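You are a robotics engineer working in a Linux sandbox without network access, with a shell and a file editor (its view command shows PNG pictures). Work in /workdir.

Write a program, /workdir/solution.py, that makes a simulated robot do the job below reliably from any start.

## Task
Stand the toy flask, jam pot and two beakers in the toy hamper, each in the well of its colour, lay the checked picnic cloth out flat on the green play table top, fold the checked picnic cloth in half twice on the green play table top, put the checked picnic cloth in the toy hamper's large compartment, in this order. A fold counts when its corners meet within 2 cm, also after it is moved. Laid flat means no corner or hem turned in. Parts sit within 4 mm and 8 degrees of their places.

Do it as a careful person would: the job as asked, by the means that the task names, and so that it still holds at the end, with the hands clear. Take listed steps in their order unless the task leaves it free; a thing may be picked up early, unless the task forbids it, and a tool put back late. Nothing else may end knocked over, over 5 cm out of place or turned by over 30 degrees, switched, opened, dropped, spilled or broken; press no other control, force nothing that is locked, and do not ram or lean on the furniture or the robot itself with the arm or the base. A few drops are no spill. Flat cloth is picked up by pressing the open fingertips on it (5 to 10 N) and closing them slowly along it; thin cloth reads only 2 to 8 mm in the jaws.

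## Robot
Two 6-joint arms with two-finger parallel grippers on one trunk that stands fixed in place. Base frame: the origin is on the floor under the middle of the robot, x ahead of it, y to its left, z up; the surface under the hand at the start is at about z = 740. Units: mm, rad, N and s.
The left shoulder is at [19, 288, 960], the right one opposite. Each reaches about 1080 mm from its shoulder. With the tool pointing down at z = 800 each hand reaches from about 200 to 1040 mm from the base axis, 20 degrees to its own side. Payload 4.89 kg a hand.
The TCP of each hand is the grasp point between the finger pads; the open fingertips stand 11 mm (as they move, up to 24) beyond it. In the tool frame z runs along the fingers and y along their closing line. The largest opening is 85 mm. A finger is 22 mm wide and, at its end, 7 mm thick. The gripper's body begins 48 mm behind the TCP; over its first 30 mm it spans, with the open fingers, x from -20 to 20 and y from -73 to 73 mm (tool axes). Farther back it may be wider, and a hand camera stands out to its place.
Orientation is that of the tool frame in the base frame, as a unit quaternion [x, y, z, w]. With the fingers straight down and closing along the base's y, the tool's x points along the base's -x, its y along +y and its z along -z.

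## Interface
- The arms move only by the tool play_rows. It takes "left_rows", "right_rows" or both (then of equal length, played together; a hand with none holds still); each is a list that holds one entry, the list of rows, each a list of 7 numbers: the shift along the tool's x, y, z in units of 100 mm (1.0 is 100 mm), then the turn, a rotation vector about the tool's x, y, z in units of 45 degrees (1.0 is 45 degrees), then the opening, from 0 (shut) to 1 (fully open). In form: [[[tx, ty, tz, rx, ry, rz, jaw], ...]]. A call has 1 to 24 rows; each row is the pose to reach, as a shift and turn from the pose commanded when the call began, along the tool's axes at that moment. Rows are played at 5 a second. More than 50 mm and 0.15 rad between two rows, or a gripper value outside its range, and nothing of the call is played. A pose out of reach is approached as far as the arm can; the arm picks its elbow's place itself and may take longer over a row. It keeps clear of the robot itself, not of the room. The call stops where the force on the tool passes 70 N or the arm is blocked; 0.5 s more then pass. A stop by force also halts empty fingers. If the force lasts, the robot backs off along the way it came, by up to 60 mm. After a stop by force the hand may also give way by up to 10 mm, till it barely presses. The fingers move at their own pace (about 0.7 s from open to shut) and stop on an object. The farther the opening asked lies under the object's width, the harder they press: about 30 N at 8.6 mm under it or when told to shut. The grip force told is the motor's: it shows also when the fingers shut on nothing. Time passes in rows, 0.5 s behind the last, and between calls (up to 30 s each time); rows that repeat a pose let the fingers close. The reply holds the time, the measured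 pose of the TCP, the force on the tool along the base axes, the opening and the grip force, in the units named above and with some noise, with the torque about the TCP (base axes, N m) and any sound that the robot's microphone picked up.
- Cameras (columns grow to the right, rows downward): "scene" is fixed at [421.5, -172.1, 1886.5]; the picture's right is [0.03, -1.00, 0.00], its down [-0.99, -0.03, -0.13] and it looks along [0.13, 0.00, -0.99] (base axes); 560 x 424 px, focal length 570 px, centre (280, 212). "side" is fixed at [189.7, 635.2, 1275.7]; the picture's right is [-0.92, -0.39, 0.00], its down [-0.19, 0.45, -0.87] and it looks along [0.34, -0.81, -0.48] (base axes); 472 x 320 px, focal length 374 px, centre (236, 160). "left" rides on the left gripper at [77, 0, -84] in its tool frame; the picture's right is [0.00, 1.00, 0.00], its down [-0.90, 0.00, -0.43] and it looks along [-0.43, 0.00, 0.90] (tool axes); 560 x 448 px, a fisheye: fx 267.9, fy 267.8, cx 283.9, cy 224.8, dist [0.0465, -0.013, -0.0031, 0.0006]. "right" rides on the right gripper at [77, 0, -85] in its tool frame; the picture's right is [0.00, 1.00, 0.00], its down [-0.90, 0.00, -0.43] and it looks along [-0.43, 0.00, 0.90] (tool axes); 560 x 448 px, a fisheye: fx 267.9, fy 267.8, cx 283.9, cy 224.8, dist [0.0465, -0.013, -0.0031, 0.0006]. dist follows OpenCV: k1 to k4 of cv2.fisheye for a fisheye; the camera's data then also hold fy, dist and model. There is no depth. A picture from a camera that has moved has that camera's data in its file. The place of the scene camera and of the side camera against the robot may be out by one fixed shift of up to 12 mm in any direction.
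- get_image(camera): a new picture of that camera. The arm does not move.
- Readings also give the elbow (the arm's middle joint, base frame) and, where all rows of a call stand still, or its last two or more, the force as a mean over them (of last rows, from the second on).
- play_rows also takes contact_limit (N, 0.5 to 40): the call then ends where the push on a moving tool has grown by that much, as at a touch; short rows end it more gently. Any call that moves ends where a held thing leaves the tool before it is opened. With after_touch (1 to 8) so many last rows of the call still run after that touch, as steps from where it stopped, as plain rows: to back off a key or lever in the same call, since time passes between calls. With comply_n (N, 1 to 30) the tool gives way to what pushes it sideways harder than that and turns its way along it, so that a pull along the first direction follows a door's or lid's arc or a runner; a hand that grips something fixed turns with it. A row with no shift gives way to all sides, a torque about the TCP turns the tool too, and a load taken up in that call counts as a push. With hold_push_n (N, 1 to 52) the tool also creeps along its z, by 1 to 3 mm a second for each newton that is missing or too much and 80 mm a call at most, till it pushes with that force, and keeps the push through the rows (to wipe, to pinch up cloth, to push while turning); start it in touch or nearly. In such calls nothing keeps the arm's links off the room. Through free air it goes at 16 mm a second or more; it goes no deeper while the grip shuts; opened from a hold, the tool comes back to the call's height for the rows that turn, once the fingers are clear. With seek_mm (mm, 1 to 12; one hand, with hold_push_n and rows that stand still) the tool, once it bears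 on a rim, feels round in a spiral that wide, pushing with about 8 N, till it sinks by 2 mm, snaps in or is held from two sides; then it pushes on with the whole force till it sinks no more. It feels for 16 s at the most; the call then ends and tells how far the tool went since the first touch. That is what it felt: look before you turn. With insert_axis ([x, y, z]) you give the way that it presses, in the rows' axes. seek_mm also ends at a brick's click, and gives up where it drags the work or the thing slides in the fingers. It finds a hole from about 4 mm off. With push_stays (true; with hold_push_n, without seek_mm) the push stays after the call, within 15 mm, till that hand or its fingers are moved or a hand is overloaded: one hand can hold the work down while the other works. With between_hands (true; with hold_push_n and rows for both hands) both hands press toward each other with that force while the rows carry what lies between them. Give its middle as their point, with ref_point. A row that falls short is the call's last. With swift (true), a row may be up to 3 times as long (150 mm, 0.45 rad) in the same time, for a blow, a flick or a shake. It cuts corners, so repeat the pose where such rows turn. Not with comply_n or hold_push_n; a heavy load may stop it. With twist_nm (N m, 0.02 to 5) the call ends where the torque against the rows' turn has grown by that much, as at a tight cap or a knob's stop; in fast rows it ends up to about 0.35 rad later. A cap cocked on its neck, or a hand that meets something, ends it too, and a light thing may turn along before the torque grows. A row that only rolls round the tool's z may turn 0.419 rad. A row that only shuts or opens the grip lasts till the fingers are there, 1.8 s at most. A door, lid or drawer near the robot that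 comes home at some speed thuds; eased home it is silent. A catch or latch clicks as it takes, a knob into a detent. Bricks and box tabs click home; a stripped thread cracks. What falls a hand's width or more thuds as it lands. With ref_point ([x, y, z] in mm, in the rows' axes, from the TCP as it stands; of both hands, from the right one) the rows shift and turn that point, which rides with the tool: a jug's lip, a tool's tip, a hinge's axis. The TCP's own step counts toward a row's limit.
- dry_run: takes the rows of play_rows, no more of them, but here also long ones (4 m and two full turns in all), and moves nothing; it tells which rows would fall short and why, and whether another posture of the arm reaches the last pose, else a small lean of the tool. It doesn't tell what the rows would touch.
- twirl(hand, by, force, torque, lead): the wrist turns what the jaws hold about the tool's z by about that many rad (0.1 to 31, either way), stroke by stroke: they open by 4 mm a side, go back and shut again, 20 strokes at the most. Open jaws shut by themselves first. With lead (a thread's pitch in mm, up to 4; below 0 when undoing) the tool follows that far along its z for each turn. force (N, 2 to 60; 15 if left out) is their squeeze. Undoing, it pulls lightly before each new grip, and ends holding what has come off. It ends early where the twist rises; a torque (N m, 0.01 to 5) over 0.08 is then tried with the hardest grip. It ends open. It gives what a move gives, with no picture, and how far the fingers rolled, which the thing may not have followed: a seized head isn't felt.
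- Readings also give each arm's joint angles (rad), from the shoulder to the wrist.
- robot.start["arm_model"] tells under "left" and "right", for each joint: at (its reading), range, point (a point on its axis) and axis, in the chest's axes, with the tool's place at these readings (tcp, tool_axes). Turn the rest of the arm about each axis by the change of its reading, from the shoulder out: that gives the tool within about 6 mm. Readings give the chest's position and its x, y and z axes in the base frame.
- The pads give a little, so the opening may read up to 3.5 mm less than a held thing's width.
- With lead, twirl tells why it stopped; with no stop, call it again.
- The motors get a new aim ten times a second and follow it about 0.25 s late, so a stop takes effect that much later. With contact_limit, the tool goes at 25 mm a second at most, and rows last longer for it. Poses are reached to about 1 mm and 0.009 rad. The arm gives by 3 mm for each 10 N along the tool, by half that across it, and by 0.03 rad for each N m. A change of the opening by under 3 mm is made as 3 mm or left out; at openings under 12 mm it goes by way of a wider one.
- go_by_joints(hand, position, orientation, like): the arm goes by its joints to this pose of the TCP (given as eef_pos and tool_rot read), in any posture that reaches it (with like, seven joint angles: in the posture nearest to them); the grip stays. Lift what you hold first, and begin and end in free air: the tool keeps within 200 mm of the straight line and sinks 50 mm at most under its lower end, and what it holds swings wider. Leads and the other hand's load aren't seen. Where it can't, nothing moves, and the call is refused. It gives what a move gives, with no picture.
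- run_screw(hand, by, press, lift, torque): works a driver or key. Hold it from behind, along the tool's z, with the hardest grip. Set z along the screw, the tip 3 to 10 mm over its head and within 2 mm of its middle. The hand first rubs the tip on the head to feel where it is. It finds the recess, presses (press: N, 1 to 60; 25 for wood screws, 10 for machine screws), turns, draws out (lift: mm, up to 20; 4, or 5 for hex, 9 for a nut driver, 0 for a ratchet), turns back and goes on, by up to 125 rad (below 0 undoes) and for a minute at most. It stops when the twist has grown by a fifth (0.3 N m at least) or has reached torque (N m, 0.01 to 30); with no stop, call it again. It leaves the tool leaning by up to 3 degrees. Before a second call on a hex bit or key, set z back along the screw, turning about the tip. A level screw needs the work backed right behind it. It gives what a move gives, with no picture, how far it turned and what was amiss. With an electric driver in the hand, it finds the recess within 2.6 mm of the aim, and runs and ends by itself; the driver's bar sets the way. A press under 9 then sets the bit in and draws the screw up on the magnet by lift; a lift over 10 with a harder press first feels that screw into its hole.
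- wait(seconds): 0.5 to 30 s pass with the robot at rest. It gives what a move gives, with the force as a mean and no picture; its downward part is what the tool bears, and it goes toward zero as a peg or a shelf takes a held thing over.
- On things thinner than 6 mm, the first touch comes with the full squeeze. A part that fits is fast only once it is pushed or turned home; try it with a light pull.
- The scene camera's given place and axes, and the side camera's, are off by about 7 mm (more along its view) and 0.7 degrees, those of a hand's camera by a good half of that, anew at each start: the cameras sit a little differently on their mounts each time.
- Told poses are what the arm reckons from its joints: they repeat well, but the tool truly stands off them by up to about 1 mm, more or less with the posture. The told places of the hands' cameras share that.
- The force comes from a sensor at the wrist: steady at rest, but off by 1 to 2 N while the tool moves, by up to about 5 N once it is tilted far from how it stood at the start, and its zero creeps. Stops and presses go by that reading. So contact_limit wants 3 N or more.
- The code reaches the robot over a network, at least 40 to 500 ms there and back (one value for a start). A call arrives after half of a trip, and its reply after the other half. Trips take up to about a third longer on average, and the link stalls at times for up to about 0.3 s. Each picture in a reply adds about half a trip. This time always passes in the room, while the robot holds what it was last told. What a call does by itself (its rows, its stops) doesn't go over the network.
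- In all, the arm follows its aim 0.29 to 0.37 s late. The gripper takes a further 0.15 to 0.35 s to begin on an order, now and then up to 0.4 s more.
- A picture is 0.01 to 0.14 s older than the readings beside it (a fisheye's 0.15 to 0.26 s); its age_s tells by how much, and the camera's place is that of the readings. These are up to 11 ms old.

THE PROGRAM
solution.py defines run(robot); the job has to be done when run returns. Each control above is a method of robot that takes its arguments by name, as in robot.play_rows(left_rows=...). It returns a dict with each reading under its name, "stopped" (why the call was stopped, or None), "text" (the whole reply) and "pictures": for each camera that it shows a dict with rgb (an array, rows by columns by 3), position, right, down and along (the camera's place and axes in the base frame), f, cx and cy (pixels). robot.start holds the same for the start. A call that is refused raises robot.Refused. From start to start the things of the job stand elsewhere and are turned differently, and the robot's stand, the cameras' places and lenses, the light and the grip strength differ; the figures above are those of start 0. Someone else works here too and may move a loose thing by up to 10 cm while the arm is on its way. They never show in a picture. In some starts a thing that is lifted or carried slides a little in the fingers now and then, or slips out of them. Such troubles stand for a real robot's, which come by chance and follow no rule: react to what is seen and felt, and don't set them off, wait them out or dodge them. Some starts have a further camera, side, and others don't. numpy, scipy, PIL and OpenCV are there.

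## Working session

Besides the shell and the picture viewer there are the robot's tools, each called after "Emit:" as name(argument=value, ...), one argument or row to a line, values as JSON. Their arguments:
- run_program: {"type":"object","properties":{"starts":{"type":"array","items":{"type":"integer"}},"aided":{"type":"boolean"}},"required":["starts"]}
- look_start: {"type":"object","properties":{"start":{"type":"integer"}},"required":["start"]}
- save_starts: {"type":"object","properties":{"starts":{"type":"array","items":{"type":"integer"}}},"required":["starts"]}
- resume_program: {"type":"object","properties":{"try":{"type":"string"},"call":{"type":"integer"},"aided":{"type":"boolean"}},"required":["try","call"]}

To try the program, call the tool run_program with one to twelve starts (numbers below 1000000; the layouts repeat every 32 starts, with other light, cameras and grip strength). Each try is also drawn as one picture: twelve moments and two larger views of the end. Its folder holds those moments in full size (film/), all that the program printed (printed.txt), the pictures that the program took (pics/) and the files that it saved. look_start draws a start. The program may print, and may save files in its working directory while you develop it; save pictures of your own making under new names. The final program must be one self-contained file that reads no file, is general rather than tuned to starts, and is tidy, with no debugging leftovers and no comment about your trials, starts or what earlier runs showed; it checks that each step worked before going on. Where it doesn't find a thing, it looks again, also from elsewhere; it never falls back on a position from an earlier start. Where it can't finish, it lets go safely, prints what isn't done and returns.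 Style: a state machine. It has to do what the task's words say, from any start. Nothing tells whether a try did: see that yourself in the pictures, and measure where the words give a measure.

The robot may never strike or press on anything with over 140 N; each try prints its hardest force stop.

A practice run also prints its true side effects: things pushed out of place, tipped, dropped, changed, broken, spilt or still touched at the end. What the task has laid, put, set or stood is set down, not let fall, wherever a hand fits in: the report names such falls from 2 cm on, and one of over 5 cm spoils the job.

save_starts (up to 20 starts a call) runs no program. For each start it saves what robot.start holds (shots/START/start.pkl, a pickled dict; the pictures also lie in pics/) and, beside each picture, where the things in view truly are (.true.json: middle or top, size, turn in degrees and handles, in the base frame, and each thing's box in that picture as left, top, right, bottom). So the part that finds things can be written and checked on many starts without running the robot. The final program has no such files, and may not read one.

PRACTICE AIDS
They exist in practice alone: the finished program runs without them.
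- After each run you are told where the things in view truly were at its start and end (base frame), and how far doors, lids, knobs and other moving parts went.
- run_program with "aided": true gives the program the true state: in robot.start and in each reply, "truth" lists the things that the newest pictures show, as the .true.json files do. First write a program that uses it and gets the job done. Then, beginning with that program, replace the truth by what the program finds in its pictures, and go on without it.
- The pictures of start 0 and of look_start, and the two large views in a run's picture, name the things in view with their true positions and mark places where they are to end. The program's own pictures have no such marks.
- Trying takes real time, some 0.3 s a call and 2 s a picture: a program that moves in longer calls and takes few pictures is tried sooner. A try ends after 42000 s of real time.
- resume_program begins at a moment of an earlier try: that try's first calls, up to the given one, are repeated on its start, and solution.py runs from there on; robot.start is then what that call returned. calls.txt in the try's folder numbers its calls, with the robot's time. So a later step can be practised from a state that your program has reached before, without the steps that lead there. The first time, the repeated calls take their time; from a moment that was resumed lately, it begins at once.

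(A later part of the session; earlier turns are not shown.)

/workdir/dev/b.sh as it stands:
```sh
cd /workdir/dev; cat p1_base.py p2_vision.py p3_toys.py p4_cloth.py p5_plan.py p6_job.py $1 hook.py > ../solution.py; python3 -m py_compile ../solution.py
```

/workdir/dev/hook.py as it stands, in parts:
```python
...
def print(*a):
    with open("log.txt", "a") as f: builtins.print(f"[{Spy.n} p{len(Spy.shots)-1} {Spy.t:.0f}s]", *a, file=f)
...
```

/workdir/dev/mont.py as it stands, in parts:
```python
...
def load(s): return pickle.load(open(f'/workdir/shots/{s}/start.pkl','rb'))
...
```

```bash
cd /workdir && sed -n 274,288p dev/p6_job.py; cat dev/p5_plan.py; cat dev/hook.py
```

```text
        if place and self.arms.width(RIGHT) > place.opening + 1:
            if norm((self.arms.pose(RIGHT).tip - place.tip)[:2]) > 15:
                self.travel({RIGHT: place.shifted(20 * UP)}, TRAVEL_Z + 15)
            self.arms.move({RIGHT: place.shifted(6 * UP)}, {RIGHT: place.shifted(-8 * UP)}, step=5, contact_limit=4)
            self.release_toy()

    def release_toy(self):
        self.toy_taken_at = None
        pose = self.arms.pose(RIGHT).but(opening=self.arms.width(RIGHT) + 9)
        self.arms.move({RIGHT: pose}, {}, {RIGHT: pose.shifted(60 * UP)}, step=25)

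    # ------------------------------------------------------------------------------------ handling the cloth

    def see_cloth(self, distance=440):
        """The cloth as it lies now, seen whole from above."""


# ---------------------------------------------------------------------------------------- planning

Site = namedtuple("Site", "point outward cost")
Grip = namedtuple("Grip", "pose outward cost")
Plan = namedtuple("Plan", "grips carry lay swing goal cost")


class Room:
    """What the arms have to keep clear of, and poses and ways that do so."""

    SPARE = 4.0
    LEANS = np.arange(-0.8, 0.81, 0.1)

    def __init__(self, table, hamper):
        self.table, self.hamper = table, hamper
        self.loose, self.stood = {}, []

    def in_well(self, toy):
        return Sighting(toy, at(self.hamper.world(toy.well), HAMPER_FLOOR_Z + toy.height / 2), UP)

    def slack(self, hand, pose):
        """How far the arm is, in this pose, from its limits and from anything in the room."""
        posture = Posture(hand, pose)
        balls, index = posture.balls, np.arange(len(Posture.RADII))
        (x, y), z = np.moveaxis(self.table.local(balls), -1, 0), balls[..., 2]
        gaps = [TABLE_HALF[0] + GAP_TO_BACK_WALL - x,
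                TABLE_HALF[1] + y + np.where(z - Posture.RADII > SILL_Z, GAP_TO_SIDE_WALL, GAP_TO_SILL),
                np.where(index < Posture.FINGERTIPS, np.inf, z - TABLE_Z),
                np.where(index < Posture.HAND_AND_WRIST, balls[..., 0] - CHEST_FRONT_X, np.inf)]
        local = self.hamper.local(balls)
        blocks = [(norm(np.maximum(np.abs(local - middle) - half, 0)), HAMPER_RIM_Z) for middle, half in HAMPER_WALLS]
        for thing in [*self.loose.values(), *map(self.in_well, self.stood)]:
            toy = thing.toy
            radius, rise = (toy.radius, toy.height / 2) if thing.upright else (toy.height / 2, toy.radius)
            blocks.append((np.maximum(norm((balls - thing.middle)[..., :2]) - radius, 0), thing.middle[2] + rise))
        gaps += [np.hypot(beside, np.maximum(z - top, 0)) for beside, top in blocks]
        return np.minimum(posture.slack, np.min(np.min(gaps, axis=0) - Posture.RADII, axis=-1))

    def reaching(self, hand, pose):
        """The pose, leaned no more than it takes to reach it and clear the walls."""
        if self.slack(hand, pose) >= 2 * self.SPARE:
            return pose
        leaned = pose.but(lean=pose.lean + self.extra_leans(hand, pose.tip))
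        return leaned[np.argmax(np.minimum(self.slack(hand, leaned), 2 * self.SPARE))]

    def extra_leans(self, hand, point):
        away = bearing(point - ARM_BASE[hand])
        ways = heading(np.array([away, self.table.yaw - np.pi / 4, self.table.yaw - np.pi / 2, away + np.pi]))
        return (np.arange(0.0, 1.21, 0.1)[:, None, None] * ways).reshape(-1, 2)

    def viewpoint(self, target, distance, yaw=0.1, aslant=0.1):
        """A pose from which the right hand's camera sees the target."""
        poses = Pose(target, yaw, self.extra_leans(RIGHT, target))
        poses = poses.shifted(-poses.rot @ (distance * unit([-aslant, 0.0, 1.0]) + CAMERA_MOUNT))
        return poses[np.argmax(np.minimum(self.slack(RIGHT, poses), 2 * self.SPARE))]

    def is_clear(self, poses, stations):
        """Whether the way through the stations is free; arms that start in a tight spot may not go deeper."""
        path = path_through(poses, [{}, *stations], 25.0)
        gap = gap_between(*(Posture(hand, path[hand]).balls for hand in HANDS)) - self.SPARE
        slacks = [gap, *(self.slack(hand, path[hand]) for hand in HANDS)]
        return all(slack.min() >= min(0.0, slack[0] - 2) for slack in slacks)

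    def way(self, poses, goals, height):
        """Stations that take the hands up, across at the height and down to their goals without meeting."""
        park = {hand: {hand: PARKED[hand].but(opening=poses[hand].opening)} for hand in HANDS}
        single = {hand: {hand: goals[hand]} if hand in goals else {} for hand in HANDS}
        for legs in ([goals], [single[RIGHT], single[LEFT]], [single[LEFT], single[RIGHT]],
                     [park[LEFT], single[RIGHT], single[LEFT]], [park[RIGHT], single[LEFT], single[RIGHT]],
                     [{**park[LEFT], **park[RIGHT]}, goals]):
            now, stations = dict(poses), []
            for leg in filter(None, legs):
                for part in (0.0, 0.5, 1.0):
                    between = {hand: Pose(*Pose.split(now[hand].numbers * (1 - part) + goal.numbers * part))
                               for hand, goal in leg.items()}
                    stations.append({hand: self.reaching(hand, pose.shifted(UP * max(height - pose.tip[2], 0)))
                                     for hand, pose in between.items()})
                stations.append(leg)
                now.update(leg)
            if self.is_clear(poses, stations):
                return stations
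        return None

    def level_poses(self, hand, point, yaw, opening):
        """Poses whose level jaws touch down at the point, and a cost for each: endless where it isn't free."""
        leans = self.LEANS[:, None] * heading(yaw)
        ahead, rise = 8 * unit(leans) * ramp(norm(leans), 0.0, 0.2)[:, None], FINGER_HALF_WIDTH * np.sin(norm(leans))
        poses = Pose(point + at(ahead, rise), yaw, leans, opening)
        return poses, np.where(self.slack(hand, poses) >= self.SPARE, norm(leans) + norm(leans) ** 2, np.inf)

    def side_by_side(self, choices):
        """The cheapest poses, out of each hand's choices, that keep clear of each other, and their cost."""
        costs = sum(np.ix_(*(cost for _, cost in choices.values())))
        if len(choices) == 2 and np.isfinite(costs.min()):
            one, other = (Posture(hand, poses).balls for hand, (poses, _) in choices.items())
            costs = np.where(gap_between(one[:, None], other) >= 4 * self.SPARE, costs, np.inf)
        best = np.unravel_index(costs.argmin(), costs.shape)
        return {hand: poses[index] for (hand, (poses, _)), index in zip(choices.items(), best)}, costs.min()

    def grips(self, sites, opening):
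        """The ways for the hands to pinch, each at one of its sites, cheapest first."""
        choices = {hand: [] for hand in sites}
        for hand in sites:
            for site, flip in product(sites[hand], (-0.5, 0.5)):
                away = bearing(site.point - ARM_BASE[hand])
                yaw = away + wrap(site.outward + flip * np.pi - away)
                poses, costs = self.level_poses(hand, site.point, yaw, opening)
                if np.isfinite(costs.min()) and self.table.beyond(TABLE_HALF, site.point) < -18:
                    choices[hand].append((site, (poses, costs + site.cost + 0.02 * abs(yaw - away))))
        ways = []
        for chosen in product(*choices.values()):
            poses, cost = self.side_by_side({hand: choice for hand, (_, choice) in zip(sites, chosen)})
            if np.isfinite(cost):
                ways.append({hand: Grip(poses[hand], site.outward, cost / len(sites))
                             for hand, (site, _) in zip(sites, chosen)})
        return sorted(ways, key=lambda way: sum(grip.cost for grip in way.values()))

    def places(self, footprint, tips, run, lead):
        """Frames, each with a cost, in which a cloth of that footprint fits on the table and the tips reach."""
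        origins = Map(self.table, TABLE_HALF, 12.0).points[..., :2].reshape(-1, 1, 2)
        border, places = spaced(footprint, 30.0), []
        for yaw in self.table.yaw + np.radians(np.arange(-180, 180, 15)):
            points = origins + rotated(np.vstack([border, footprint]), yaw)
            crowding = np.maximum(self.table.beyond(TABLE_HALF - 30, points), -self.hamper.beyond(HAMPER_HALF + 45, points))
            cost = (np.maximum(crowding.max(axis=1), 0) / 30) ** 2 + 0.25 * abs(wrap(yaw - lead))
            cost += norm(points.mean(axis=1) - HANDY_PLACE) / 500
            for (hand, tip), back in product(tips.items(), (0, run)):
                spots = origins[:, 0] + rotated(tip - (back, 0), yaw)
                distance, (x, y) = norm(spots - ARM_BASE[hand][:2]), self.table.local(spots).T
                cost += 0.3 * ramp(distance, 950, 1090) if back else ramp(distance, 900, 1050)
                cost[(distance > (1090 if back else 1040)) | (x > TABLE_HALF[0] - 45) | (y < 70 - TABLE_HALF[1])] = np.inf
            for _ in range(3):
                best = cost.argmin()
                places.append((cost[best], Frame(origins[best, 0], yaw)))
                cost[norm(origins[:, 0] - origins[best]) < 30] = np.inf
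        return [place for place in places if place[0] < 5]

    def carrying(self, grips, start, goal, slope, widen):
        """The plan that takes the pinched cloth from the start frame to the goal frame, or None."""
        swing = wrap(goal.yaw - start.yaw)
        floor, (run, top) = floor_under(goal.origin, self.hamper), slope[0]
        spots = {hand: start.local(grip.pose.tip) for hand, grip in grips.items()}
        wide = {hand: spot + (0, np.sign(spot[1]) * widen / 2) for hand, spot in spots.items()}
        choices = {}
        for hand, grip in grips.items():
            yaw = grip.pose.yaw + swing
            poses = Pose(at(goal.world(wide[hand]), floor + slope[-1][1] + FINGER_HALF_WIDTH * np.sin(np.abs(self.LEANS))),
                         yaw, self.LEANS[:, None] * heading(yaw), 0.0)
            cost = 0.5 * norm(poses.lean) + 0.6 * norm(poses.lean - rotated(grip.pose.lean, swing))
            choices[hand] = poses, np.where(self.slack(hand, poses.but(opening=40.0)) >= 1, cost, np.inf)
        ends, cost = self.side_by_side(choices)
        if np.isinf(cost):
            return None
        carry = []
        for part in np.linspace(0, 1, 5):
            frame = Frame(start.origin + (goal.world((-run, 0)) - start.origin) * part, start.yaw + swing * part)
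            carry.append({hand: self.reaching(hand, Pose(
                at(frame.world(spots[hand]), floor + top), grip.pose.yaw + swing * part,
                rotated(grip.pose.lean * (1 - part) + rotated(ends[hand].lean, -swing) * part, swing * part), 0.0))
                for hand, grip in grips.items()})
        lay = [{hand: self.reaching(hand, end.but(tip=at(goal.world(wide[hand] - (back, 0)), floor + height)))
                for hand, end in ends.items()} for back, height in slope[:-1]] + [ends]
        if not self.is_clear({**PARKED, **{hand: grip.pose for hand, grip in grips.items()}}, carry + lay):
            return None
        return Plan(grips, carry, lay, swing, goal, cost)

    def plan(self, ways, start, places, slope, widen=0.0):
        """The cheapest plan out of the ways to grip and the places to lay the cloth, or None."""
        tries = []
        for grips, (cost, goal) in product(ways, places):
            swing = wrap(goal.yaw - start.yaw)
            line = bearing(grips[RIGHT].pose.tip - grips[LEFT].pose.tip) + swing if len(grips) == 2 else -1.0
            rolls = [bearing(goal.origin - ARM_BASE[hand][:2]) - grip.pose.yaw - swing for hand, grip in grips.items()]
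            if -2.6 < line < 0.6 and np.max(np.abs(rolls)) < np.pi:
                tries.append((cost + sum(grip.cost for grip in grips.values()) + 0.1 * abs(swing), grips, goal))
        best, failures = None, Counter()
        for cost, grips, goal in sorted(tries, key=lambda entry: entry[0]):
            if best and cost > best.cost - 0.15 or sum(failures.values()) > 160:
                break
            if failures[id(grips)] < 12 and failures[id(goal)] < 4:
                plan = self.carrying(grips, start, goal, slope, widen)
                if plan and (not best or cost + plan.cost < best.cost):
                    best = plan._replace(cost=cost + plan.cost)
                failures.update((id(grips), id(goal)))
        return best

    def plan_on_table(self, ways, start, hold):
        """The cheapest plan that lays the cloth on the table; a shorter slope is taken where room is short."""
        plans = []
        for share, cost in ((1.0, 0.0), (0.82, 0.5)):
            if ways and not any(plan.cost < 1.5 for plan in plans):
                slope = np.array(hold.slope) * (share, 1.0)
                tips = {hand: start.local(grip.pose.tip) for hand, grip in ways[0].items()}
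                tips = {hand: tip + (0, np.sign(tip[1]) * hold.widen / 2) for hand, tip in tips.items()}
                places = self.places(np.array(hold.footprint), tips, slope[0, 0], self.table.yaw + hold.lead)
                plan = self.plan(ways, start, places, slope, hold.widen)
                plans += [plan._replace(cost=plan.cost + cost)] if plan else []
        return min(plans, key=lambda plan: plan.cost, default=None)


# A hold tells how the cloth comes down. Its frame lies at the held corner, hem or fold, with x the way that it
# is drawn; the slope lists the tips' distances back from the end and their heights.
Hold = namedtuple("Hold", "footprint slope lead widen", defaults=(np.pi, 0.0))
HANDY_PLACE = np.array([620.0, -100.0])
CORNER_HOLD = Hold([(20, 0), (-260, 100), (-390, 0), (-260, -100)], [(430, 400), (40, 36), (-8, 22), (0, 6)], 2.0)
FOLD_SLOPE = [(200, 150), (200, 124), (140, 98), (60, 48), (0, 5)]
PACK_SLOPE = [(120, 168), (120, 104), (84, 78), (36, 40), (0, 7)]


def hem_hold(span, widen, surer_side=0.0):
    """Both hands on one edge. Held wider than a side, the cloth comes down askew, beyond the truer corner."""
    skew = np.arccos(min(CLOTH_SIDE / span, 1.0))
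    left, right = (span / 2 + CLOTH_SIDE * np.sin(skew) * (0.7 if way * surer_side > 0 else 0.0) for way in (1, -1))
    back = 20 - CLOTH_SIDE
    slope = [(330, 310), (320, 265), (170, 135), (40, 30), (-8, 22), (0, 6)]
    return Hold([(20, -span / 2), (20, span / 2), (back, left), (back, -right)], slope, widen=widen)


def fold_hold(width):
    return Hold([(5, -width / 2), (5, width / 2), (-CLOTH_SIDE / 2, width / 2), (-CLOTH_SIDE / 2, -width / 2)], FOLD_SLOPE)


def corner_sites(cloth, corner, hamper, lead):
    """Where to pinch with both fingertips on the cloth next to a corner: across either edge, or along the middle."""
    middle, sites = unit(corner.sides.sum(axis=0)), []
    for inward in (*(unit(middle - side * (side @ middle)) for side in corner.sides), middle):
        if inward is middle:
            spots, cost = corner.point + np.arange(34, 50, 3)[:, None] * middle, 0.5 * ramp(corner.angle, 0.9, 1.4)
        else:
            along = unit(middle - inward * (inward @ middle))
            spots, cost = corner.point + 27 * inward + np.arange(12, 40, 3)[:, None] * along, 0.0
        for index, spot in enumerate(spots):
            if cloth.depth(spot + 26 * inward) > 7 and cloth.depth(spot - 22 * inward) > 2:
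                cost += 0.12 * index + 0.4 * (1 + inward @ heading(lead))
                sites.append(Site(at(spot, floor_under(spot, hamper) + 5), bearing(-inward), cost))
                break
    return sites


import time, builtins, traceback, pickle
np.set_printoptions(precision=1, suppress=True, linewidth=250, legacy="1.25")
class Spy:
    n = 0; t = 0; truth = {}; t0 = time.time(); shots = []
    def __init__(s, robot):
        s.r = robot; s.start = robot.start; s.Refused = robot.Refused; s.see(robot.start)
    def see(s, rep):
        Spy.t = rep.get("time_s", Spy.t)
        b = [t for t in rep.get("truth", []) if t["name"] == "toy beaker"]
        for t in rep.get("truth", []): Spy.truth[t["name"]] = t
        if b: Spy.truth["beakers"] = b
    def __getattr__(s, name):
        def call(**kw):
            rep = getattr(s.r, name)(**kw); Spy.n += 1; s.see(rep)
            extra = [l[:110] for l in rep["text"].split("\n") if not l.startswith(("left_", "right_", "time_s", "chest", "left joints", "right joints", "stops so far", "hardest press")) and "as was asked" not in l]
            if extra and name != "get_image": print("  !", extra)
            if name == "get_image":
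                Spy.shots.append(dict(n=Spy.n, cam=kw["camera"], truth=rep.get("truth")))
            return rep
        return call
def print(*a):
    with open("log.txt", "a") as f: builtins.print(f"[{Spy.n} p{len(Spy.shots)-1} {Spy.t:.0f}s]", *a, file=f)
def TC():
    t = Spy.truth.get("checked picnic cloth")
    return np.array(t["own_corners"]) if t else None
def TS():
    t = Spy.truth.get("checked picnic cloth")
    return " ".join("%d,%d,%d" % (c[0], c[1], c[2] - 740) for c in t["own_corners"]) + f" open {t['lies_open']} top {t['top_z']-740:.0f}" if t else ""
def TID(p):
    c = TC()
    if c is None: return "?"
    d = norm(c[:, :2] - p); return int(d.argmin()) if d.min() < 20 else "-"
def SNAP(job, tag):
    if Spy.truth:
        job.arms.look("side" if "side" in job.arms.robot.start.get("pictures", {}) else "scene"); print(" ", tag, TS())
run_plain = run
def run(robot):
    try: run_plain(Spy(robot))
    except Exception: print("CRASH", traceback.format_exc()[-900:]); builtins.print("CRASH")
    print("real", int(time.time() - Spy.t0))
    pickle.dump(dict(shots=Spy.shots, keep=KEEP), open("shots.pkl", "wb"))
KEEP = {}
```

```bash
cd /workdir && cat dev/p4_cloth.py; cat dev/p2_vision.py; cat dev/sim.py
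```

```text
# ---------------------------------------------------------------------------------------- the cloth

Corner = namedtuple("Corner", "point sides angle sureness hems")


class Cloth:
    """The cloth's outline as one view shows it, counter-clockwise, and what can be told from that outline."""

    PITCH = 1.25

    def __init__(self, view, table, hamper, z=TABLE_Z + 2):
        self.grid = grid = Map(table, TABLE_HALF + 60, self.PITCH, z)
        red, straw, green, clear, shade = view.sample(
            [view.colour("red"), view.colour("straw"), view.green, view.clear, view.red], grid.points)
        checks = cv2.morphologyEx((red * clear > 0.5).astype(np.uint8), cv2.MORPH_OPEN, self.brush(2))
        body = cv2.morphologyEx(checks, cv2.MORPH_CLOSE, self.brush(13))
        body = self.largest(cv2.morphologyEx(body, cv2.MORPH_OPEN, self.brush(4)))
        ground = (green > 0.5) | ((straw > 0.5) & (hamper.beyond(HAMPER_HALF, grid.points) < 20) & (body == 0))
        mask = cv2.dilate(body, self.brush(16)) & ~ground & (clear > 0.5)
        self.mask = self.largest(cv2.morphologyEx(mask, cv2.MORPH_OPEN, self.brush(2)))
        self.share = float(self.mask.sum()) * (self.PITCH / CLOTH_SIDE) ** 2
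        self.seen = self.share > 0.04
        if not self.seen:
            return
        self.whole = clear[cv2.dilate(self.mask, self.brush(5)) > 0].min() > 0.5
        contour = cv2.findContours(self.mask, cv2.RETR_EXTERNAL, cv2.CHAIN_APPROX_NONE)[0][0][:, 0, ::-1]
        self.outline = spaced(grid.world(contour), 1.05)
        self.centre = grid.world(np.argwhere(self.mask).mean(axis=0))
        inner = cv2.erode(self.mask, self.brush(2)) > 0
        self.spots, self.whiteness = grid.points[inner][:, :2], np.exp(-shade[inner])

    def brush(self, radius):
        return cv2.getStructuringElement(cv2.MORPH_ELLIPSE, (2 * int(radius / self.PITCH) + 1,) * 2)

    @staticmethod
    def largest(mask):
        contours = cv2.findContours(mask, cv2.RETR_EXTERNAL, cv2.CHAIN_APPROX_SIMPLE)[0]
        return cv2.drawContours(0 * mask, sorted(contours, key=cv2.contourArea)[-1:], -1, 1, -1)

    def depth(self, point):
        """How far inside the outline the point lies."""
        return cv2.pointPolygonTest(self.outline.astype(np.float32), tuple(map(float, point[:2])), True)

    def has_moved(self, view):
        """Whether the view shows much table where the cloth was, or checks where it wasn't."""
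        red, green = view.sample([view.colour("red"), view.green], self.grid.points)
        near = norm(self.grid.points - view.position) < 240
        bare = (green > 0.5) & (cv2.erode(self.mask, self.brush(6)) > 0)
        covered = (red > 0.5) & (cv2.dilate(self.mask, self.brush(12)) == 0)
        print("moved?", int((bare & near).sum() * 1.56), int((covered & near).sum() * 1.56))  #DBG
        return ((bare | covered) & near).sum() * self.PITCH ** 2 > 700

    def hem_likeness(self, points, direction):
        """1 where the checks run along the direction, as they do at a hem; -1 where they cross it diagonally."""
        near = norm(self.spots - points.mean(axis=0)) < 24
        spots, whiteness = self.spots[near], self.whiteness[near]
        if len(spots) < 50:
            return 0.0
        angles = np.linspace(0, np.pi, 36, endpoint=False)
        waves = np.exp(2j * np.pi / CHECK_PERIOD * spots @ heading(bearing(direction) + angles).T)
        power = np.abs((whiteness - whiteness.mean()) @ waves) ** 4
        return float(power @ np.cos(4 * angles) / power.sum())

    @cached_property
    def corners(self):
        """The outline's corners, each with how surely it is one of the cloth's own four."""
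        outline = self.outline
        bend = wrap(bearing(np.roll(outline, -22, axis=0) - outline) - bearing(outline - np.roll(outline, 22, axis=0)))
        bend = np.mean([np.roll(bend, shift) for shift in range(-3, 4)], axis=0)
        corners = []
        while bend.max() > 0.5:
            index = int(bend.argmax())
            bend[np.arange(index - 24, index + 25) % len(bend)] = 0
            runs = [outline[(index + way * np.arange(5, 40)) % len(outline)] for way in (-1, 1)]
            sides = np.array([unit(np.polyfit(np.arange(len(run)), run, 1)[0]) for run in runs])
            angle = np.arccos(np.clip(sides[0] @ sides[1], -1, 1))
            point = outline[index]
            if 0.6 < angle < 2.2:
                sharp = crossing([run.mean(axis=0) for run in runs], sides)
                point = sharp if norm(sharp - point) < 7 else point
            hems = [self.hem_likeness(run, side) for run, side in zip(runs, sides)]
            square = ramp(abs(angle - np.pi / 2), 0.5, 0.2) * ramp(np.mean(hems), 0.0, 0.65)
            ends_diagonal = ramp(norm(outline - point).max() / CLOTH_SIDE, 1.2, 1.33) * ramp(angle, 2.0, 1.7)
            corners.append(Corner(point, sides, angle, max(square, 0.8 * ends_diagonal), hems))
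        return corners

    @cached_property
    def box(self):
        """The corners of the four-sided figure that fits the outline, in order round it."""
        box = cv2.boxPoints(cv2.minAreaRect(self.outline.astype(np.float32))).astype(float)
        for _ in range(2):
            ends = np.roll(box, -1, axis=0)
            aims = np.linspace(box, ends, 41, axis=1)[:, 3:-3]
            runs = self.outline[norm(aims[:, :, None] - self.outline).argmin(axis=-1)].astype(np.float32)
            lines = np.array([cv2.fitLine(run, cv2.DIST_HUBER, 0, 0.01, 0.01)[:, 0] for run in runs], float)
            if np.abs(np.sum(lines[:, :2] * unit(ends - box), axis=-1)).min() > 0.95:
                box = np.array([crossing(pair[:, 2:], pair[:, :2]) for pair in (lines[[i - 1, i]] for i in range(4))])
        return box

    @property
    def sides(self):
        """The lengths of the box's sides; each runs from the corner of its number to the next."""
        return norm(np.roll(self.box, -1, axis=0) - self.box)

    @property
    def unevenness(self):
        """How far the outline and the box stray from each other at the most."""
        distances = norm(np.vstack([self.box, spaced(self.box, 2.0)])[:, None] - self.outline)
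        return max(distances.min(axis=0).max(), distances.min(axis=1).max())


def crossing(points, directions):
    """Where two lines meet."""
    normals = left_of(directions)
    return np.linalg.solve(normals, np.sum(normals * points, axis=-1))

# ---------------------------------------------------------------------------------------- pictures

TABLE_CHROMA = np.array([-0.20, -0.14])
OWN_FINGERS = np.array([(0, 448), (70, 328), (125, 322), (165, 266), (206, 266), (206, 335), (188, 355), (215, 392),
                        (353, 392), (380, 355), (362, 335), (362, 266), (403, 266), (443, 322), (498, 328), (560, 440),
                        (560, 448)], np.int32)


def pick(layer, pixels, blend=cv2.INTER_LINEAR):
    """The layer's values at a row or a grid of pixels."""
    if not pixels.size:
        return np.zeros(pixels.shape[:-1] + layer.shape[2:])
    values = cv2.remap(np.asarray(layer, np.float32), pixels.reshape(len(pixels), -1, 2).astype(np.float32), None, blend)
    return values.reshape(pixels.shape[:-1] + layer.shape[2:])


class View:
    """One picture with its camera. Colours are judged against the table's green, which shows the cast."""

    def __init__(self, picture, mount_error):
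        self.picture = picture
        self.fisheye = picture.get("model") == "fisheye"
        self.focal = np.array([picture["f"], picture.get("fy", picture["f"])])
        self.middle = np.array([picture["cx"], picture["cy"]]) - 0.5
        self.remount(mount_error)
        self.rgb = np.asarray(picture["rgb"], np.float32)
        self.log = np.log(cv2.GaussianBlur(self.rgb, (0, 0), 0.7) + 4)
        red, blue = self.log[..., 0] - self.log[..., 1], self.log[..., 2] - self.log[..., 1]
        self.green = (red + blue < -0.17) & (red < -0.02) & (blue < -0.02)
        cast = [np.median(c[self.green]) for c in (red, blue)] - TABLE_CHROMA if self.green.sum() > 2000 else (0, 0)
        self.red, self.blue = red - np.float32(cast[0]), blue - np.float32(cast[1])
        self.white = ramp(self.red + self.blue, -0.22, -0.12) * ramp(-np.hypot(self.red, self.blue), -0.36, -0.24)
        self.clear = np.ones(red.shape, np.float32)
        if self.fisheye:
            self.clear = cv2.circle(0 * self.clear, tuple(int(c) for c in self.middle), 290, 1, -1)
            cv2.fillPoly(self.clear, [OWN_FINGERS], 0)

    def remount(self, error):
        """Corrects the camera's told place by a shift and a turn in its own axes."""
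        axes = np.column_stack([self.picture[name] for name in ("right", "down", "along")])
        self.position = np.asarray(self.picture["position"]) + axes @ error[:3]
        self.axes = axes @ turn(error[3:])

    def bend(self, angle):
        return np.polyval([*self.picture["dist"][::-1], 1.0], angle ** 2)

    def project(self, points):
        seen = (np.asarray(points, float) - self.position) @ self.axes
        if not self.fisheye:
            return self.middle + self.focal * seen[..., :2] / np.maximum(seen[..., 2:], 1.0)
        angle = np.arctan2(norm(seen[..., :2]), seen[..., 2])
        return self.middle + self.focal * unit(seen[..., :2]) * (angle * self.bend(np.minimum(angle, 1.4)))[..., None]

    def on_level(self, pixels, z):
        """The points at height z that the pixels show."""
        flat = (np.asarray(pixels, float) - self.middle) / self.focal
        if self.fisheye:
            angle = norm(flat)
            for _ in range(6):
                angle = norm(flat) / self.bend(angle)
            flat = unit(flat) * np.tan(np.minimum(angle, 1.5))[..., None]
        rays = at(flat, 1.0) @ self.axes.T
        return self.position + rays * ((z - self.position[2]) / np.minimum(rays[..., 2:], -1e-3))

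    def sample(self, layers, points):
        """The values of the picture's layers at a grid of points."""
        pixels = self.project(points)
        return [pick(layer, pixels) for layer in layers]

    def colour(self, name):
        """How surely, from 0 to 1, each pixel has the named colour."""
        red, blue = self.red, self.blue
        if name == "blue":
            return ramp(blue - red, 0.25, 0.55) * ramp(-red, 0.05, 0.15) * ramp(blue, 0.0, 0.15)
        if name == "yellow":
            return ramp(-blue, 0.33, 0.55) * ramp(red, -0.08, 0.0)
        if name == "purple":
            return ramp(blue, 0.1, 0.3) * ramp(red, -0.02, 0.06) * ramp(blue - red, 0.0, 0.08)
        if name == "straw":
            return ramp(red, -0.08, -0.02) * ramp(-red, -0.35, -0.25) * ramp(-blue, 0.07, 0.14)
        if name == "pink":
            return ramp(red, 0.05, 0.25) * ramp(blue - 0.22 * red, -0.02, 0.04) * ramp(red - blue, -0.04, 0.04)
        return ramp(red, 0.25, 0.45) * ramp(0.22 * red - np.abs(blue), -0.02, 0.04)


class Map:
    """A grid of points on a level; rows run along the frame's x and columns along its y."""

    def __init__(self, frame, half, pitch, z=TABLE_Z):
        self.frame, self.half, self.pitch = frame, np.asarray(half, float), pitch
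        x, y = (np.arange(-h, h + pitch / 2, pitch) for h in self.half)
        self.points = at(frame.world(np.stack(np.meshgrid(x, y, indexing="ij"), axis=-1)), z)

    def world(self, cells):
        return self.frame.world(np.asarray(cells, float) * self.pitch - self.half)

    def cells(self, points):
        return (self.frame.local(points) + self.half) / self.pitch


def find_rectangle(votes, grid, half, turns):
    """The frame of the rectangle of that size that gathers the most votes on the grid, or None."""
    size = tuple(int(2 * length / grid.pitch) | 1 for length in half[::-1])
    middle = tuple((np.array(votes.shape[::-1]) - 1) / 2)
    best = (0.2, None)
    for degrees in turns:
        turned = cv2.warpAffine(votes, cv2.getRotationMatrix2D(middle, -degrees, 1), votes.shape[::-1])
        scores = cv2.GaussianBlur(cv2.blur(turned, size, borderType=cv2.BORDER_CONSTANT), (0, 0), 1.5)
        _, score, _, cell = cv2.minMaxLoc(scores)
        if score > best[0]:
            frame = Frame(grid.world(middle[::-1]), grid.frame.yaw + np.radians(degrees))
            best = (score, Frame(frame.world((np.array(cell) - middle)[::-1] * grid.pitch), frame.yaw))
    return best[1]


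def find_table(views):
    """The frame in the middle of the green table top, or None."""
    grid = Map(Frame(np.array([750.0, 0.0]), 0.0), (750, 1100), 5.0)
    green, clear = np.max([view.sample([view.green * view.clear, view.clear], grid.points) for view in views], axis=0)
    return find_rectangle(2 * green - clear, grid, TABLE_HALF, np.arange(-30, 31, 1.0))
# crude offline world: perfect motion, flat rendering, canned cloth behaviour. python3 sim.py [-v] starts...
import os,json,sys,time
exec(open('/workdir/solution.py').read())
os.chdir('/tmp')
COL=dict(blue=(40,90,200),purple=(130,80,190),yellow=(220,185,40),pink=(225,110,165))
class Fake:
    class Refused(Exception): pass
    def __init__(s,n):
        s.start=pickle.load(open(f'/workdir/shots/{n}/start.pkl','rb')); s.st={k:v for k,v in s.start.items() if k!='pictures'}; s.st.update(text='',stopped=None)
        T=list({str(t.get('centre',t.get('top'))):t for c in('left','right','scene') for t in json.load(open(f'/workdir/shots/{n}/pics/000_{c}.true.json'))['things']}.values()); g=lambda nm:[t for t in T if t['name']==nm]
        s.table=Frame(np.array(g('green play table top')[0]['top'][:2]),0.); s.h=Frame(s.table.origin-[75,-268],0.); s.rng=np.random.default_rng(n)
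        s.toys=[Sighting(toy,np.array(t['centre']),UP) for toy,t in zip(TOYS,g('toy flask')+g('toy jam pot')+g('toy beaker'))]; s.held=None
        if LIE: k=n%4; s.toys[k]=Sighting(TOYS[k],at(s.toys[k].middle,756.5),at(heading(s.rng.uniform(0,6.3)),0))
        c=np.array(g('checked picnic cloth')[0]['centre'][:2]); s.cf=Frame(c,s.rng.uniform(0,6.3)); s.poly=np.array([(80,80),(20,80),(-50,50),(-75,0),(-60,-55),(0,-75),(55,-50),(80,20.)]); s.stage='heap'
        s.yaw={h:0. for h in HANDS}; s.hold={}; s.trail=[]; s.room=Room(s.table,s.h); s.worst=[99,99]; s.log=[]
        p=s.start['pictures']['right']; s.p=p; ax=np.column_stack([p[k] for k in('right','down','along')]); R0=s.R(RIGHT); s.M=R0.T@ax; s.m=R0.T@(np.array(p['position'])-s.st['right_eef_pos'])
        v=View(p,np.zeros(6)); v.axes=np.diag([1,1,-1.]); v.position=np.zeros(3); s.rays=v.on_level(np.moveaxis(np.mgrid[:448,:560][::-1],0,-1),-1)*[1,1,-1]
    def R(s,h): return Rotation.from_quat(s.st[h+'_tool_rot']).as_matrix()
    def tip(s,h): return np.array(s.st[h+'_eef_pos'])+24*s.R(h)[:,2]
    def play_rows(s,**kw):
        H=[h for h in HANDS if h+'_rows' in kw]; rows={h:np.array(kw[h+'_rows'][0]) for h in H}; p0={h:(np.array(s.st[h+'_eef_pos']),s.R(h)) for h in H}; stop=None; N=len(rows[H[0]]); assert 1<=N<=24
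        for h in H:
            r=np.vstack([np.zeros(7),rows[h]]); rs=Rotation.from_rotvec(r[:,3:6]*np.pi/4)
            if norm(np.diff(r[:,:3],axis=0)).max()>.5 or (rs[:-1].inv()*rs[1:]).magnitude().max()>.15 or r[:,6].min()<0 or r[:,6].max()>1: raise s.Refused('step')
        s.st['time_s']+=.9+4*('hold_push_n' in kw)
        for i in range(N):
            for h in H:
                old=s.R(h); op=s.tip(h); R=p0[h][1]@turn(rows[h][i,3:6]*np.pi/4); s.st[h+'_eef_pos']=p0[h][0]+p0[h][1]@rows[h][i,:3]*100; s.st[h+'_tool_rot']=Rotation.from_matrix(R).as_quat()
                s.yaw[h]-=Rotation.from_matrix(old.T@R).as_rotvec()[2]; s.st[h+'_joint angles']=[s.yaw[h],0]; w=rows[h][i,6]*85; tip=s.tip(h); dt=max(.2,norm(tip-op)/25*('contact_limit' in kw))
                if h==RIGHT:
                    if s.held is None and 20<w<31:
                        for k,t in enumerate(s.toys):
                            if norm(t.level(t.toy.grip_at)-tip)<18: s.held=(k,(t.middle-tip)@R,t.axis@R)
                    if s.held:
                        k,m,a=s.held; t=s.toys[k]=s.toys[k]._replace(middle=tip+R@m,axis=R@a)
                        if w>36: s.held=None
                        else: w=2*t.toy.radius-.3
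                        if 'contact_limit' in kw and t.level(0)[2]<floor_under(t.middle,s.h)+2: stop='as was asked'
                if w==0 and 'hold_push_n' in kw and h not in s.hold: s.hold[h]=1; s.trail=[]
                if w>10 and h in s.hold:
                    if all(k in H for k in s.hold): s.drop(); s.hold={}
                    else: del s.hold[h]
                s.st[h+'_width']=2. if h in s.hold else w
            s.st['time_s']+=dt
            if s.hold: s.trail.append(np.mean([s.tip(h) for h in s.hold],0))
            if len(s.hold)==2 and 'contact_limit' in kw and norm(s.tip(LEFT)-s.tip(RIGHT))>(290 if s.stage=='kite' else 266): stop='as was asked'
            A=Arms.__new__(Arms); A.readings=s.st; A.asked={h:s.st[h+'_width'] for h in HANDS}; P=A.poses(); s.yaw={h:float(P[h].yaw) for h in HANDS}
            if i%2 or i==N-1:
                w=[min(s.room.slack(h,P[h]) for h in H),gap_between(*(Posture(h,P[h]).balls for h in HANDS))]
                if min(w)<-3 and min(w)<min(s.worst): print('TIGHT',np.round(w),P[LEFT].numbers,P[RIGHT].numbers)
                s.worst=np.minimum(s.worst,w)
            if stop: break
        return dict(s.st,stopped=stop)
    def drop(s):
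        m=s.trail[-1]; far=[p for p in s.trail if norm((p-m)[:2])>70]
        if not far: return
        lead=bearing(m-far[-1]); L=290
        if len(s.hold)==1: s.stage,o,P='kite',50,[(0,0),(-300,85),(-400,0),(-290,-95)]
        elif s.stage=='kite':
            a=.41; sg=s.rng.choice([1,-1]); s.stage,o='as',48; f=Frame(np.array([0,158.]),-a); P=f.world([(0,0),(-L,0),(-L,-L),(-L*np.tan(a),-L)]); f=Frame(np.array([0,158.]),a); P=np.array([(0,0),(-L,0),(-L,-L),(-L*np.tan(a),-L)])
            s.cf=Frame(Frame(m[:2]+o*heading(lead),lead).world((0,158*sg)),lead+a*sg); s.poly=P*[1,sg]; s.log.append(s.stage); return
        elif s.stage in('as','heap'): s.stage,o,P='flat',48,[(0,L/2),(-L,L/2),(-L,-L/2),(0,-L/2)]
        elif s.stage=='flat': s.stage,o,P='half',12,[(0,L/2),(-L/2,L/2),(-L/2,-L/2),(0,-L/2)]
        else: s.stage,o,P=dict(half='quarter').get(s.stage,'packed'),12+32*(s.stage!='half'),[(0,L/4),(-L/2,L/4),(-L/2,-L/4),(0,-L/4)]
        s.cf=Frame(m[:2]+o*heading(lead),lead+s.rng.normal()*.06); s.poly=np.array(P,float); s.log.append(s.stage)
    def get_image(s,camera):
        assert camera==RIGHT
        R=s.R(RIGHT); ax=R@s.M; pos=np.array(s.st['right_eef_pos'])+R@s.m; d=s.rays@ax.T; hit=lambda z:(pos+d*((z-pos[2])/np.minimum(d[...,2:],-1e-3)))[...,:2]
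        im=np.full((448,560,3),150,np.uint8); g=hit(741); im[s.table.beyond(TABLE_HALF,g)<0]=(120,148,128)
        l=s.cf.local(g); mk=cv2.fillPoly(np.zeros((1000,1000),np.uint8),[np.round(s.poly+500).astype(np.int32)],1); c=pick(mk,np.clip(l+500,-5,1005))>.5
        cl=np.array([(200,200,200),(190,120,120),(170,45,45)])[((l//10)%2).sum(-1).astype(int)]
        if s.stage!='packed': im[c]=cl[c]
        im[(s.h.beyond(HAMPER_HALF,hit(770))<0)|(s.h.beyond(HAMPER_HALF,g)<0)]=(185,170,135)
        if s.stage=='packed': im[c]=cl[c]
        w=hit(758)
        for t in TOYS: im[np.abs(norm(w-s.h.world(t.well))-18.5)<1.3]=COL[t.colour]
        pic=dict(s.p,rgb=im,position=pos,right=ax[:,0],down=ax[:,1],along=ax[:,2]); v=View(pic,np.zeros(6))
        for t in sorted(s.toys,key=lambda t:-norm(t.middle-pos)):
            lb=t.labels(v); im[lb==1]=COL[t.toy.colour]; im[lb==2]=205
        return dict(pictures={camera:pic},text='')
V='-v' in sys.argv; LIE='-l' in sys.argv
for n in [int(a) for a in sys.argv[1:] if a[0]!='-']:
    open('log.txt','w'); f=Fake(n); t0=time.time(); Spy.n=0; run(f); L=open('log.txt').read().split('\n')
    if V: builtins.print('\n'.join(l[:230] for l in L if '==' not in l))
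    import re
    builtins.print(n,f.h.origin.astype(int),' '.join(f.log),'%ds'%f.st['time_s'],'cpu%d'%(time.time()-t0),np.round(f.worst),'costs',' '.join(m[1]+'@'+m[2] for l in L for m in [re.search(r'cost (\S+) swing \S+ lead (\S+)',l)] if m),[l[-110:] for l in L if 'While' in l or 'Error' in l or 'TIGHT' in l][:2],flush=True)
```

```bash
cd /workdir && sed -i 's/if not l.startswith(("left_"/if l and not l.startswith(("left_"/' dev/hook.py && sh dev/b.sh && (python3 dev/sim.py 15 14 5 4 7 1 > /tmp/o1.txt 2>&1 & sed 's#os.chdir(.\/tmp.)#os.makedirs("/tmp/s%d"%os.getpid(),exist_ok=True); os.chdir("/tmp/s%d"%os.getpid())#' dev/sim.py > /tmp/sim2.py; python3 /tmp/sim2.py 2 22 24 3 6 9 > /tmp/o2.txt 2>&1; wait); cp /tmp/sim2.py dev/sim.py; cat /tmp/o1.txt /tmp/o2.txt | cut -c1-420
```

```text
15 [850  33] kite kite kite kite kite kite kite kite kite kite kite kite kite kite kite kite kite kite kite kite kite kite kite kite 944s cpu108 [ 0. 99.] costs 1.0@119 0.6@119 0.6@119 0.6@119 0.6@119 0.6@119 0.6@119 0.6@119 0.6@119 0.6@119 0.6@119 0.6@119 0.6@119 0.6@119 0.6@119 0.6@119 0.6@119 0.6@119 0.6@119 0.6@119 0.6@119 0.6@119 0.6@119 0.6@119 []
14 [ 650 -167] kite as flat half 280s cpu25 [ 0. 10.] costs 1.2@119 2.9@-90 2.8@0 1.6@-180 ["[106 p78 247s] While trying to fold the cloth in half again: the cloth is out of the hands' reach", "[109 p79 251s] While trying to fold the cloth in half again: the cloth is out of the hands' reach"]
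5 [750 -17] kite as flat half quarter packed 308s cpu27 [ 1. 17.] costs 1.0@119 1.8@-180 1.8@75 1.0@-180 1.4@-180 0.0@180 []
4 [800  83] kite as flat half quarter packed 301s cpu29 [ 0. 14.] costs 0.7@119 1.6@-180 1.8@90 0.4@-180 1.1@-180 0.2@179 []
7 [800  83]  562s cpu42 [ 0. 99.] costs  ['[62 p183 86s] While trying to stand the toys in their wells: the yellow beaker is not in sight', '[77 p190 112s] While trying to stand the toys in their wells: the yellow beaker is not in sight']
1 [750  33] kite as flat half quarter packed kite as flat half quarter packed 563s cpu57 [ 0. 12.] costs 0.8@119 1.6@-180 1.2@90 1.1@90 1.1@90 1.2@-180 0.6@119 1.6@-180 1.4@75 0.5@-180 1.1@-180 0.0@179 []
2 [500  83] kite as flat half quarter packed 301s cpu47 [ 0. 16.] costs 0.5@135 0.9@-180 0.8@90 0.3@-180 0.8@-180 0.0@179 []
22 [500  83] kite as flat half quarter packed 302s cpu34 [ 1. 14.] costs 0.5@135 0.8@-180 1.2@90 0.3@-180 0.8@-180 0.0@179 []
24 [ 500 -117] kite as flat half quarter packed 308s cpu26 [-6. 17.] costs 1.0@150 1.3@-180 1.9@90 0.7@-180 1.5@-180 0.0@179 ['3. 128.] [ 375.5 -339.4  746.    -2.9   -0.    -0.    42. ] [ 379.8 -647.2  746.    -1.5   -0.     0.    42. ]', '6. 130.] [ 374.7 -336.8  746.    -2.9   -0.    -0.    48. ] [ 377.  -647.3  746.    -1.5   -0.     0.    48. ]']
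3 [650  33] kite as flat half quarter packed 300s cpu40 [ 0. 13.] costs 0.6@119 1.0@-180 1.1@90 0.4@-180 1.1@-180 0.0@180 []
6 [750  33] kite as flat half quarter packed 304s cpu30 [ 0. 12.] costs 0.8@119 1.5@-180 1.6@90 0.4@-180 1.1@-180 0.0@179 []
9 [700  83] kite as flat half quarter packed 306s cpu37 [ 0. 16.] costs 0.7@119 0.9@-180 0.9@90 0.3@-180 0.8@-180 0.0@179 []
```

```bash
cd /workdir && (python3 dev/sim.py -v 1 > /tmp/o1.txt 2>&1 & python3 dev/sim.py -v 14 > /tmp/o2.txt 2>&1; wait); grep -E "SEE|CHOSE|plan|While" /tmp/o1.txt | head -9 | cut -c1-200; grep -E "SEE|CHOSE|plan|While|pinched" /tmp/o2.txt | head -16| cut -c1-200; python3 - <<'E'
import json
for c in ('left','right','scene'):
    print(c,[(t['name'],t.get('centre')) for t in json.load(open(f'/workdir/shots/7/pics/000_{c}.true.json'))['things'] if 'beaker' in t['name']])
import os
for n in range(32):
    T={t['name']:t for c in('left','right','scene') for t in json.load(open(f'/workdir/shots/{n}/pics/000_{c}.true.json'))['things']}
    t=T['green play table top']['top'];c=T['checked picnic cloth']['centre']
    print(n,(int(t[0]-75),int(t[1]+268)),(int(c[0]),int(c[1])),end='; ')
E
```

```text
[58 p24 81s] SEE  share 0.22 True [161. 157. 117. 124.] unev 15.5
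[58 p24 81s] CHOSE [('?', 86, 1.0)] d 0 merit 0.7 cost 0.8 swing -1.9 lead 119 out [46] of [('?', 1.0), ('?', 0.0), ('?', 0.0), ('?', 0.0), ('?', 0.0), ('?', 0.0)]
[68 p25 119s] SEE  share 0.44 True [384. 172. 384. 172.] unev 138.7
[68 p25 119s] CHOSE [('?', 30, 0.8), ('?', 126, 0.0)] d 311 merit 1.0 cost 1.6 swing -0.3 lead -180 out [2, -73] of [('?', 0.8), ('?', 0.8), ('?', 0.0), ('?', 0.0)]
[81 p26 163s] SEE  share 0.80 True [293. 292. 293. 292.] unev 114.2
[81 p26 163s] CHOSE [('?', 89, 1.0), ('?', 90, 1.0)] d 291 merit 2.9 cost 1.2 swing 1.2 lead 90 out [0, 0] of [('?', 0.8), ('?', 1.0), ('?', 1.0), ('?', 0.3)]
[95 p27 208s] SEE  share 1.04 True [309. 291. 288. 293.] unev 13.8
[95 p27 208s] CHOSE [('?', 87, 1.0), ('?', 87, 1.0)] d 292 merit 2.9 cost 1.1 swing 0.1 lead 90 out [0, 0] of [('?', 0.2), ('?', 0.8), ('?', 1.0), ('?', 1.0), ('?', 1.0)]
[108 p28 251s] SEE  share 0.52 True [147. 292. 147. 291.] unev 2.6
[58 p24 79s] SEE  share 0.22 True [123. 157. 159. 117.] unev 15.6
[58 p24 79s] CHOSE [('?', 87, 1.0)] d 0 merit 0.6 cost 1.2 swing 2.4 lead 119 out [46] of [('?', 1.0), ('?', 0.0), ('?', 0.0), ('?', 0.0), ('?', 0.0), ('?', 0.0)]
[60 p24 90s] pinched [('r', 2.0, 5.0, 0.0, 0.1)]
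[68 p25 117s] SEE  share 0.44 True [382. 173. 382. 173.] unev 138.4
[68 p25 117s] CHOSE [('?', 31, 0.8), ('?', 124, 0.0)] d 309 merit 0.7 cost 2.9 swing 1.4 lead -90 out [2, -73] of [('?', 0.8), ('?', 0.8), ('?', 0.0), ('?', 0.0)]
[70 p25 130s] pinched [('r', 2.0, 5.0, 0.0, 0.2), ('l', 2.0, 5.0, 0.0, 0.2)]
[83 p26 170s] SEE  share 0.85 True [311. 304. 311. 304.] unev 116.9
[83 p26 170s] CHOSE [('?', 88, 1.0), ('?', 89, 1.0)] d 291 merit 2.5 cost 2.8 swing -0.4 lead 0 out [1, -1] of [('?', 0.0), ('?', 0.8), ('?', 1.0), ('?', 1.0)]
[85 p26 183s] pinched [('r', 2.0, 5.0, 0.0, 0.1), ('l', 2.0, 6.1, 0.1, 0.1)]
[96 p27 217s] SEE  share 1.02 False [292. 292. 292. 292.] unev 4.8
[98 p28 219s] SEE  share 1.02 True [292. 292. 292. 293.] unev 2.5
[98 p28 219s] plan cost 1.6 swing -0.1 lead -180 [ 516. -463.] yaws [-1.5, -1.5] end leans [0.4, 0.0]
[101 p29 232s] pinched [('l', 2.0, 10.3, 0.4, 0.3), ('r', 2.0, 6.0, 0.0, 0.3)]
[106 p30 247s] SEE  share 0.51 True [147. 291. 146. 291.] unev 2.1
[106 p30 247s] While trying to fold the cloth in half again: the cloth is out of the hands' reach
[109 p31 251s] SEE  share 0.51 True [147. 291. 146. 291.] unev 2.2
left [('toy beaker', [1015.0, -57.0, 765.0]), ('toy beaker', [904.0, -64.0, 765.0])]
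right [('toy beaker', [1015.0, -57.0, 765.0]), ('toy beaker', [904.0, -64.0, 765.0])]
scene [('toy beaker', [1015.0, -57.0, 765.0]), ('toy beaker', [904.0, -64.0, 765.0])]
0 (600, 83) (604, -351); 1 (750, 33) (797, -394); 2 (500, 83) (496, -244); 3 (650, 33) (565, -357); 4 (800, 83) (786, -278); 5 (750, -17) (818, -364); 6 (750, 33) (730, -411); 7 (800, 83) (820, -376); 8 (600, 83) (669, -260); 9 (700, 83) (725, -345); 10 (600, 83) (554, -325); 11 (750, 33) (807, -374); 12 (700, -17) (706, -433); 13 (600, 83) (658, -323); 14 (650, -167) (654, -569); 15 (850, 33) (833, -321); 16 (650, 83) (577, -288); 17 (700, 83) (657, -248); 18 (600, 83) (559, -325); 19 (600, 83) (593, -274); 20 (750, 83) (688, -284); 21 (650, 83) (712, -320); 22 (500, 83) (485, -326); 23 (650, 33) (688, -318); 24 (500, -117) (465, -483); 25 (650, 33) (723, -359); 26 (650, 33) (635, -362); 27 (600, 83) (552, -321); 28 (500, 83) (541, -323); 29 (700, 83) (650, -357); 30 (600, -17) (539, -430); 31 (600, -17) (554, -455); 
```

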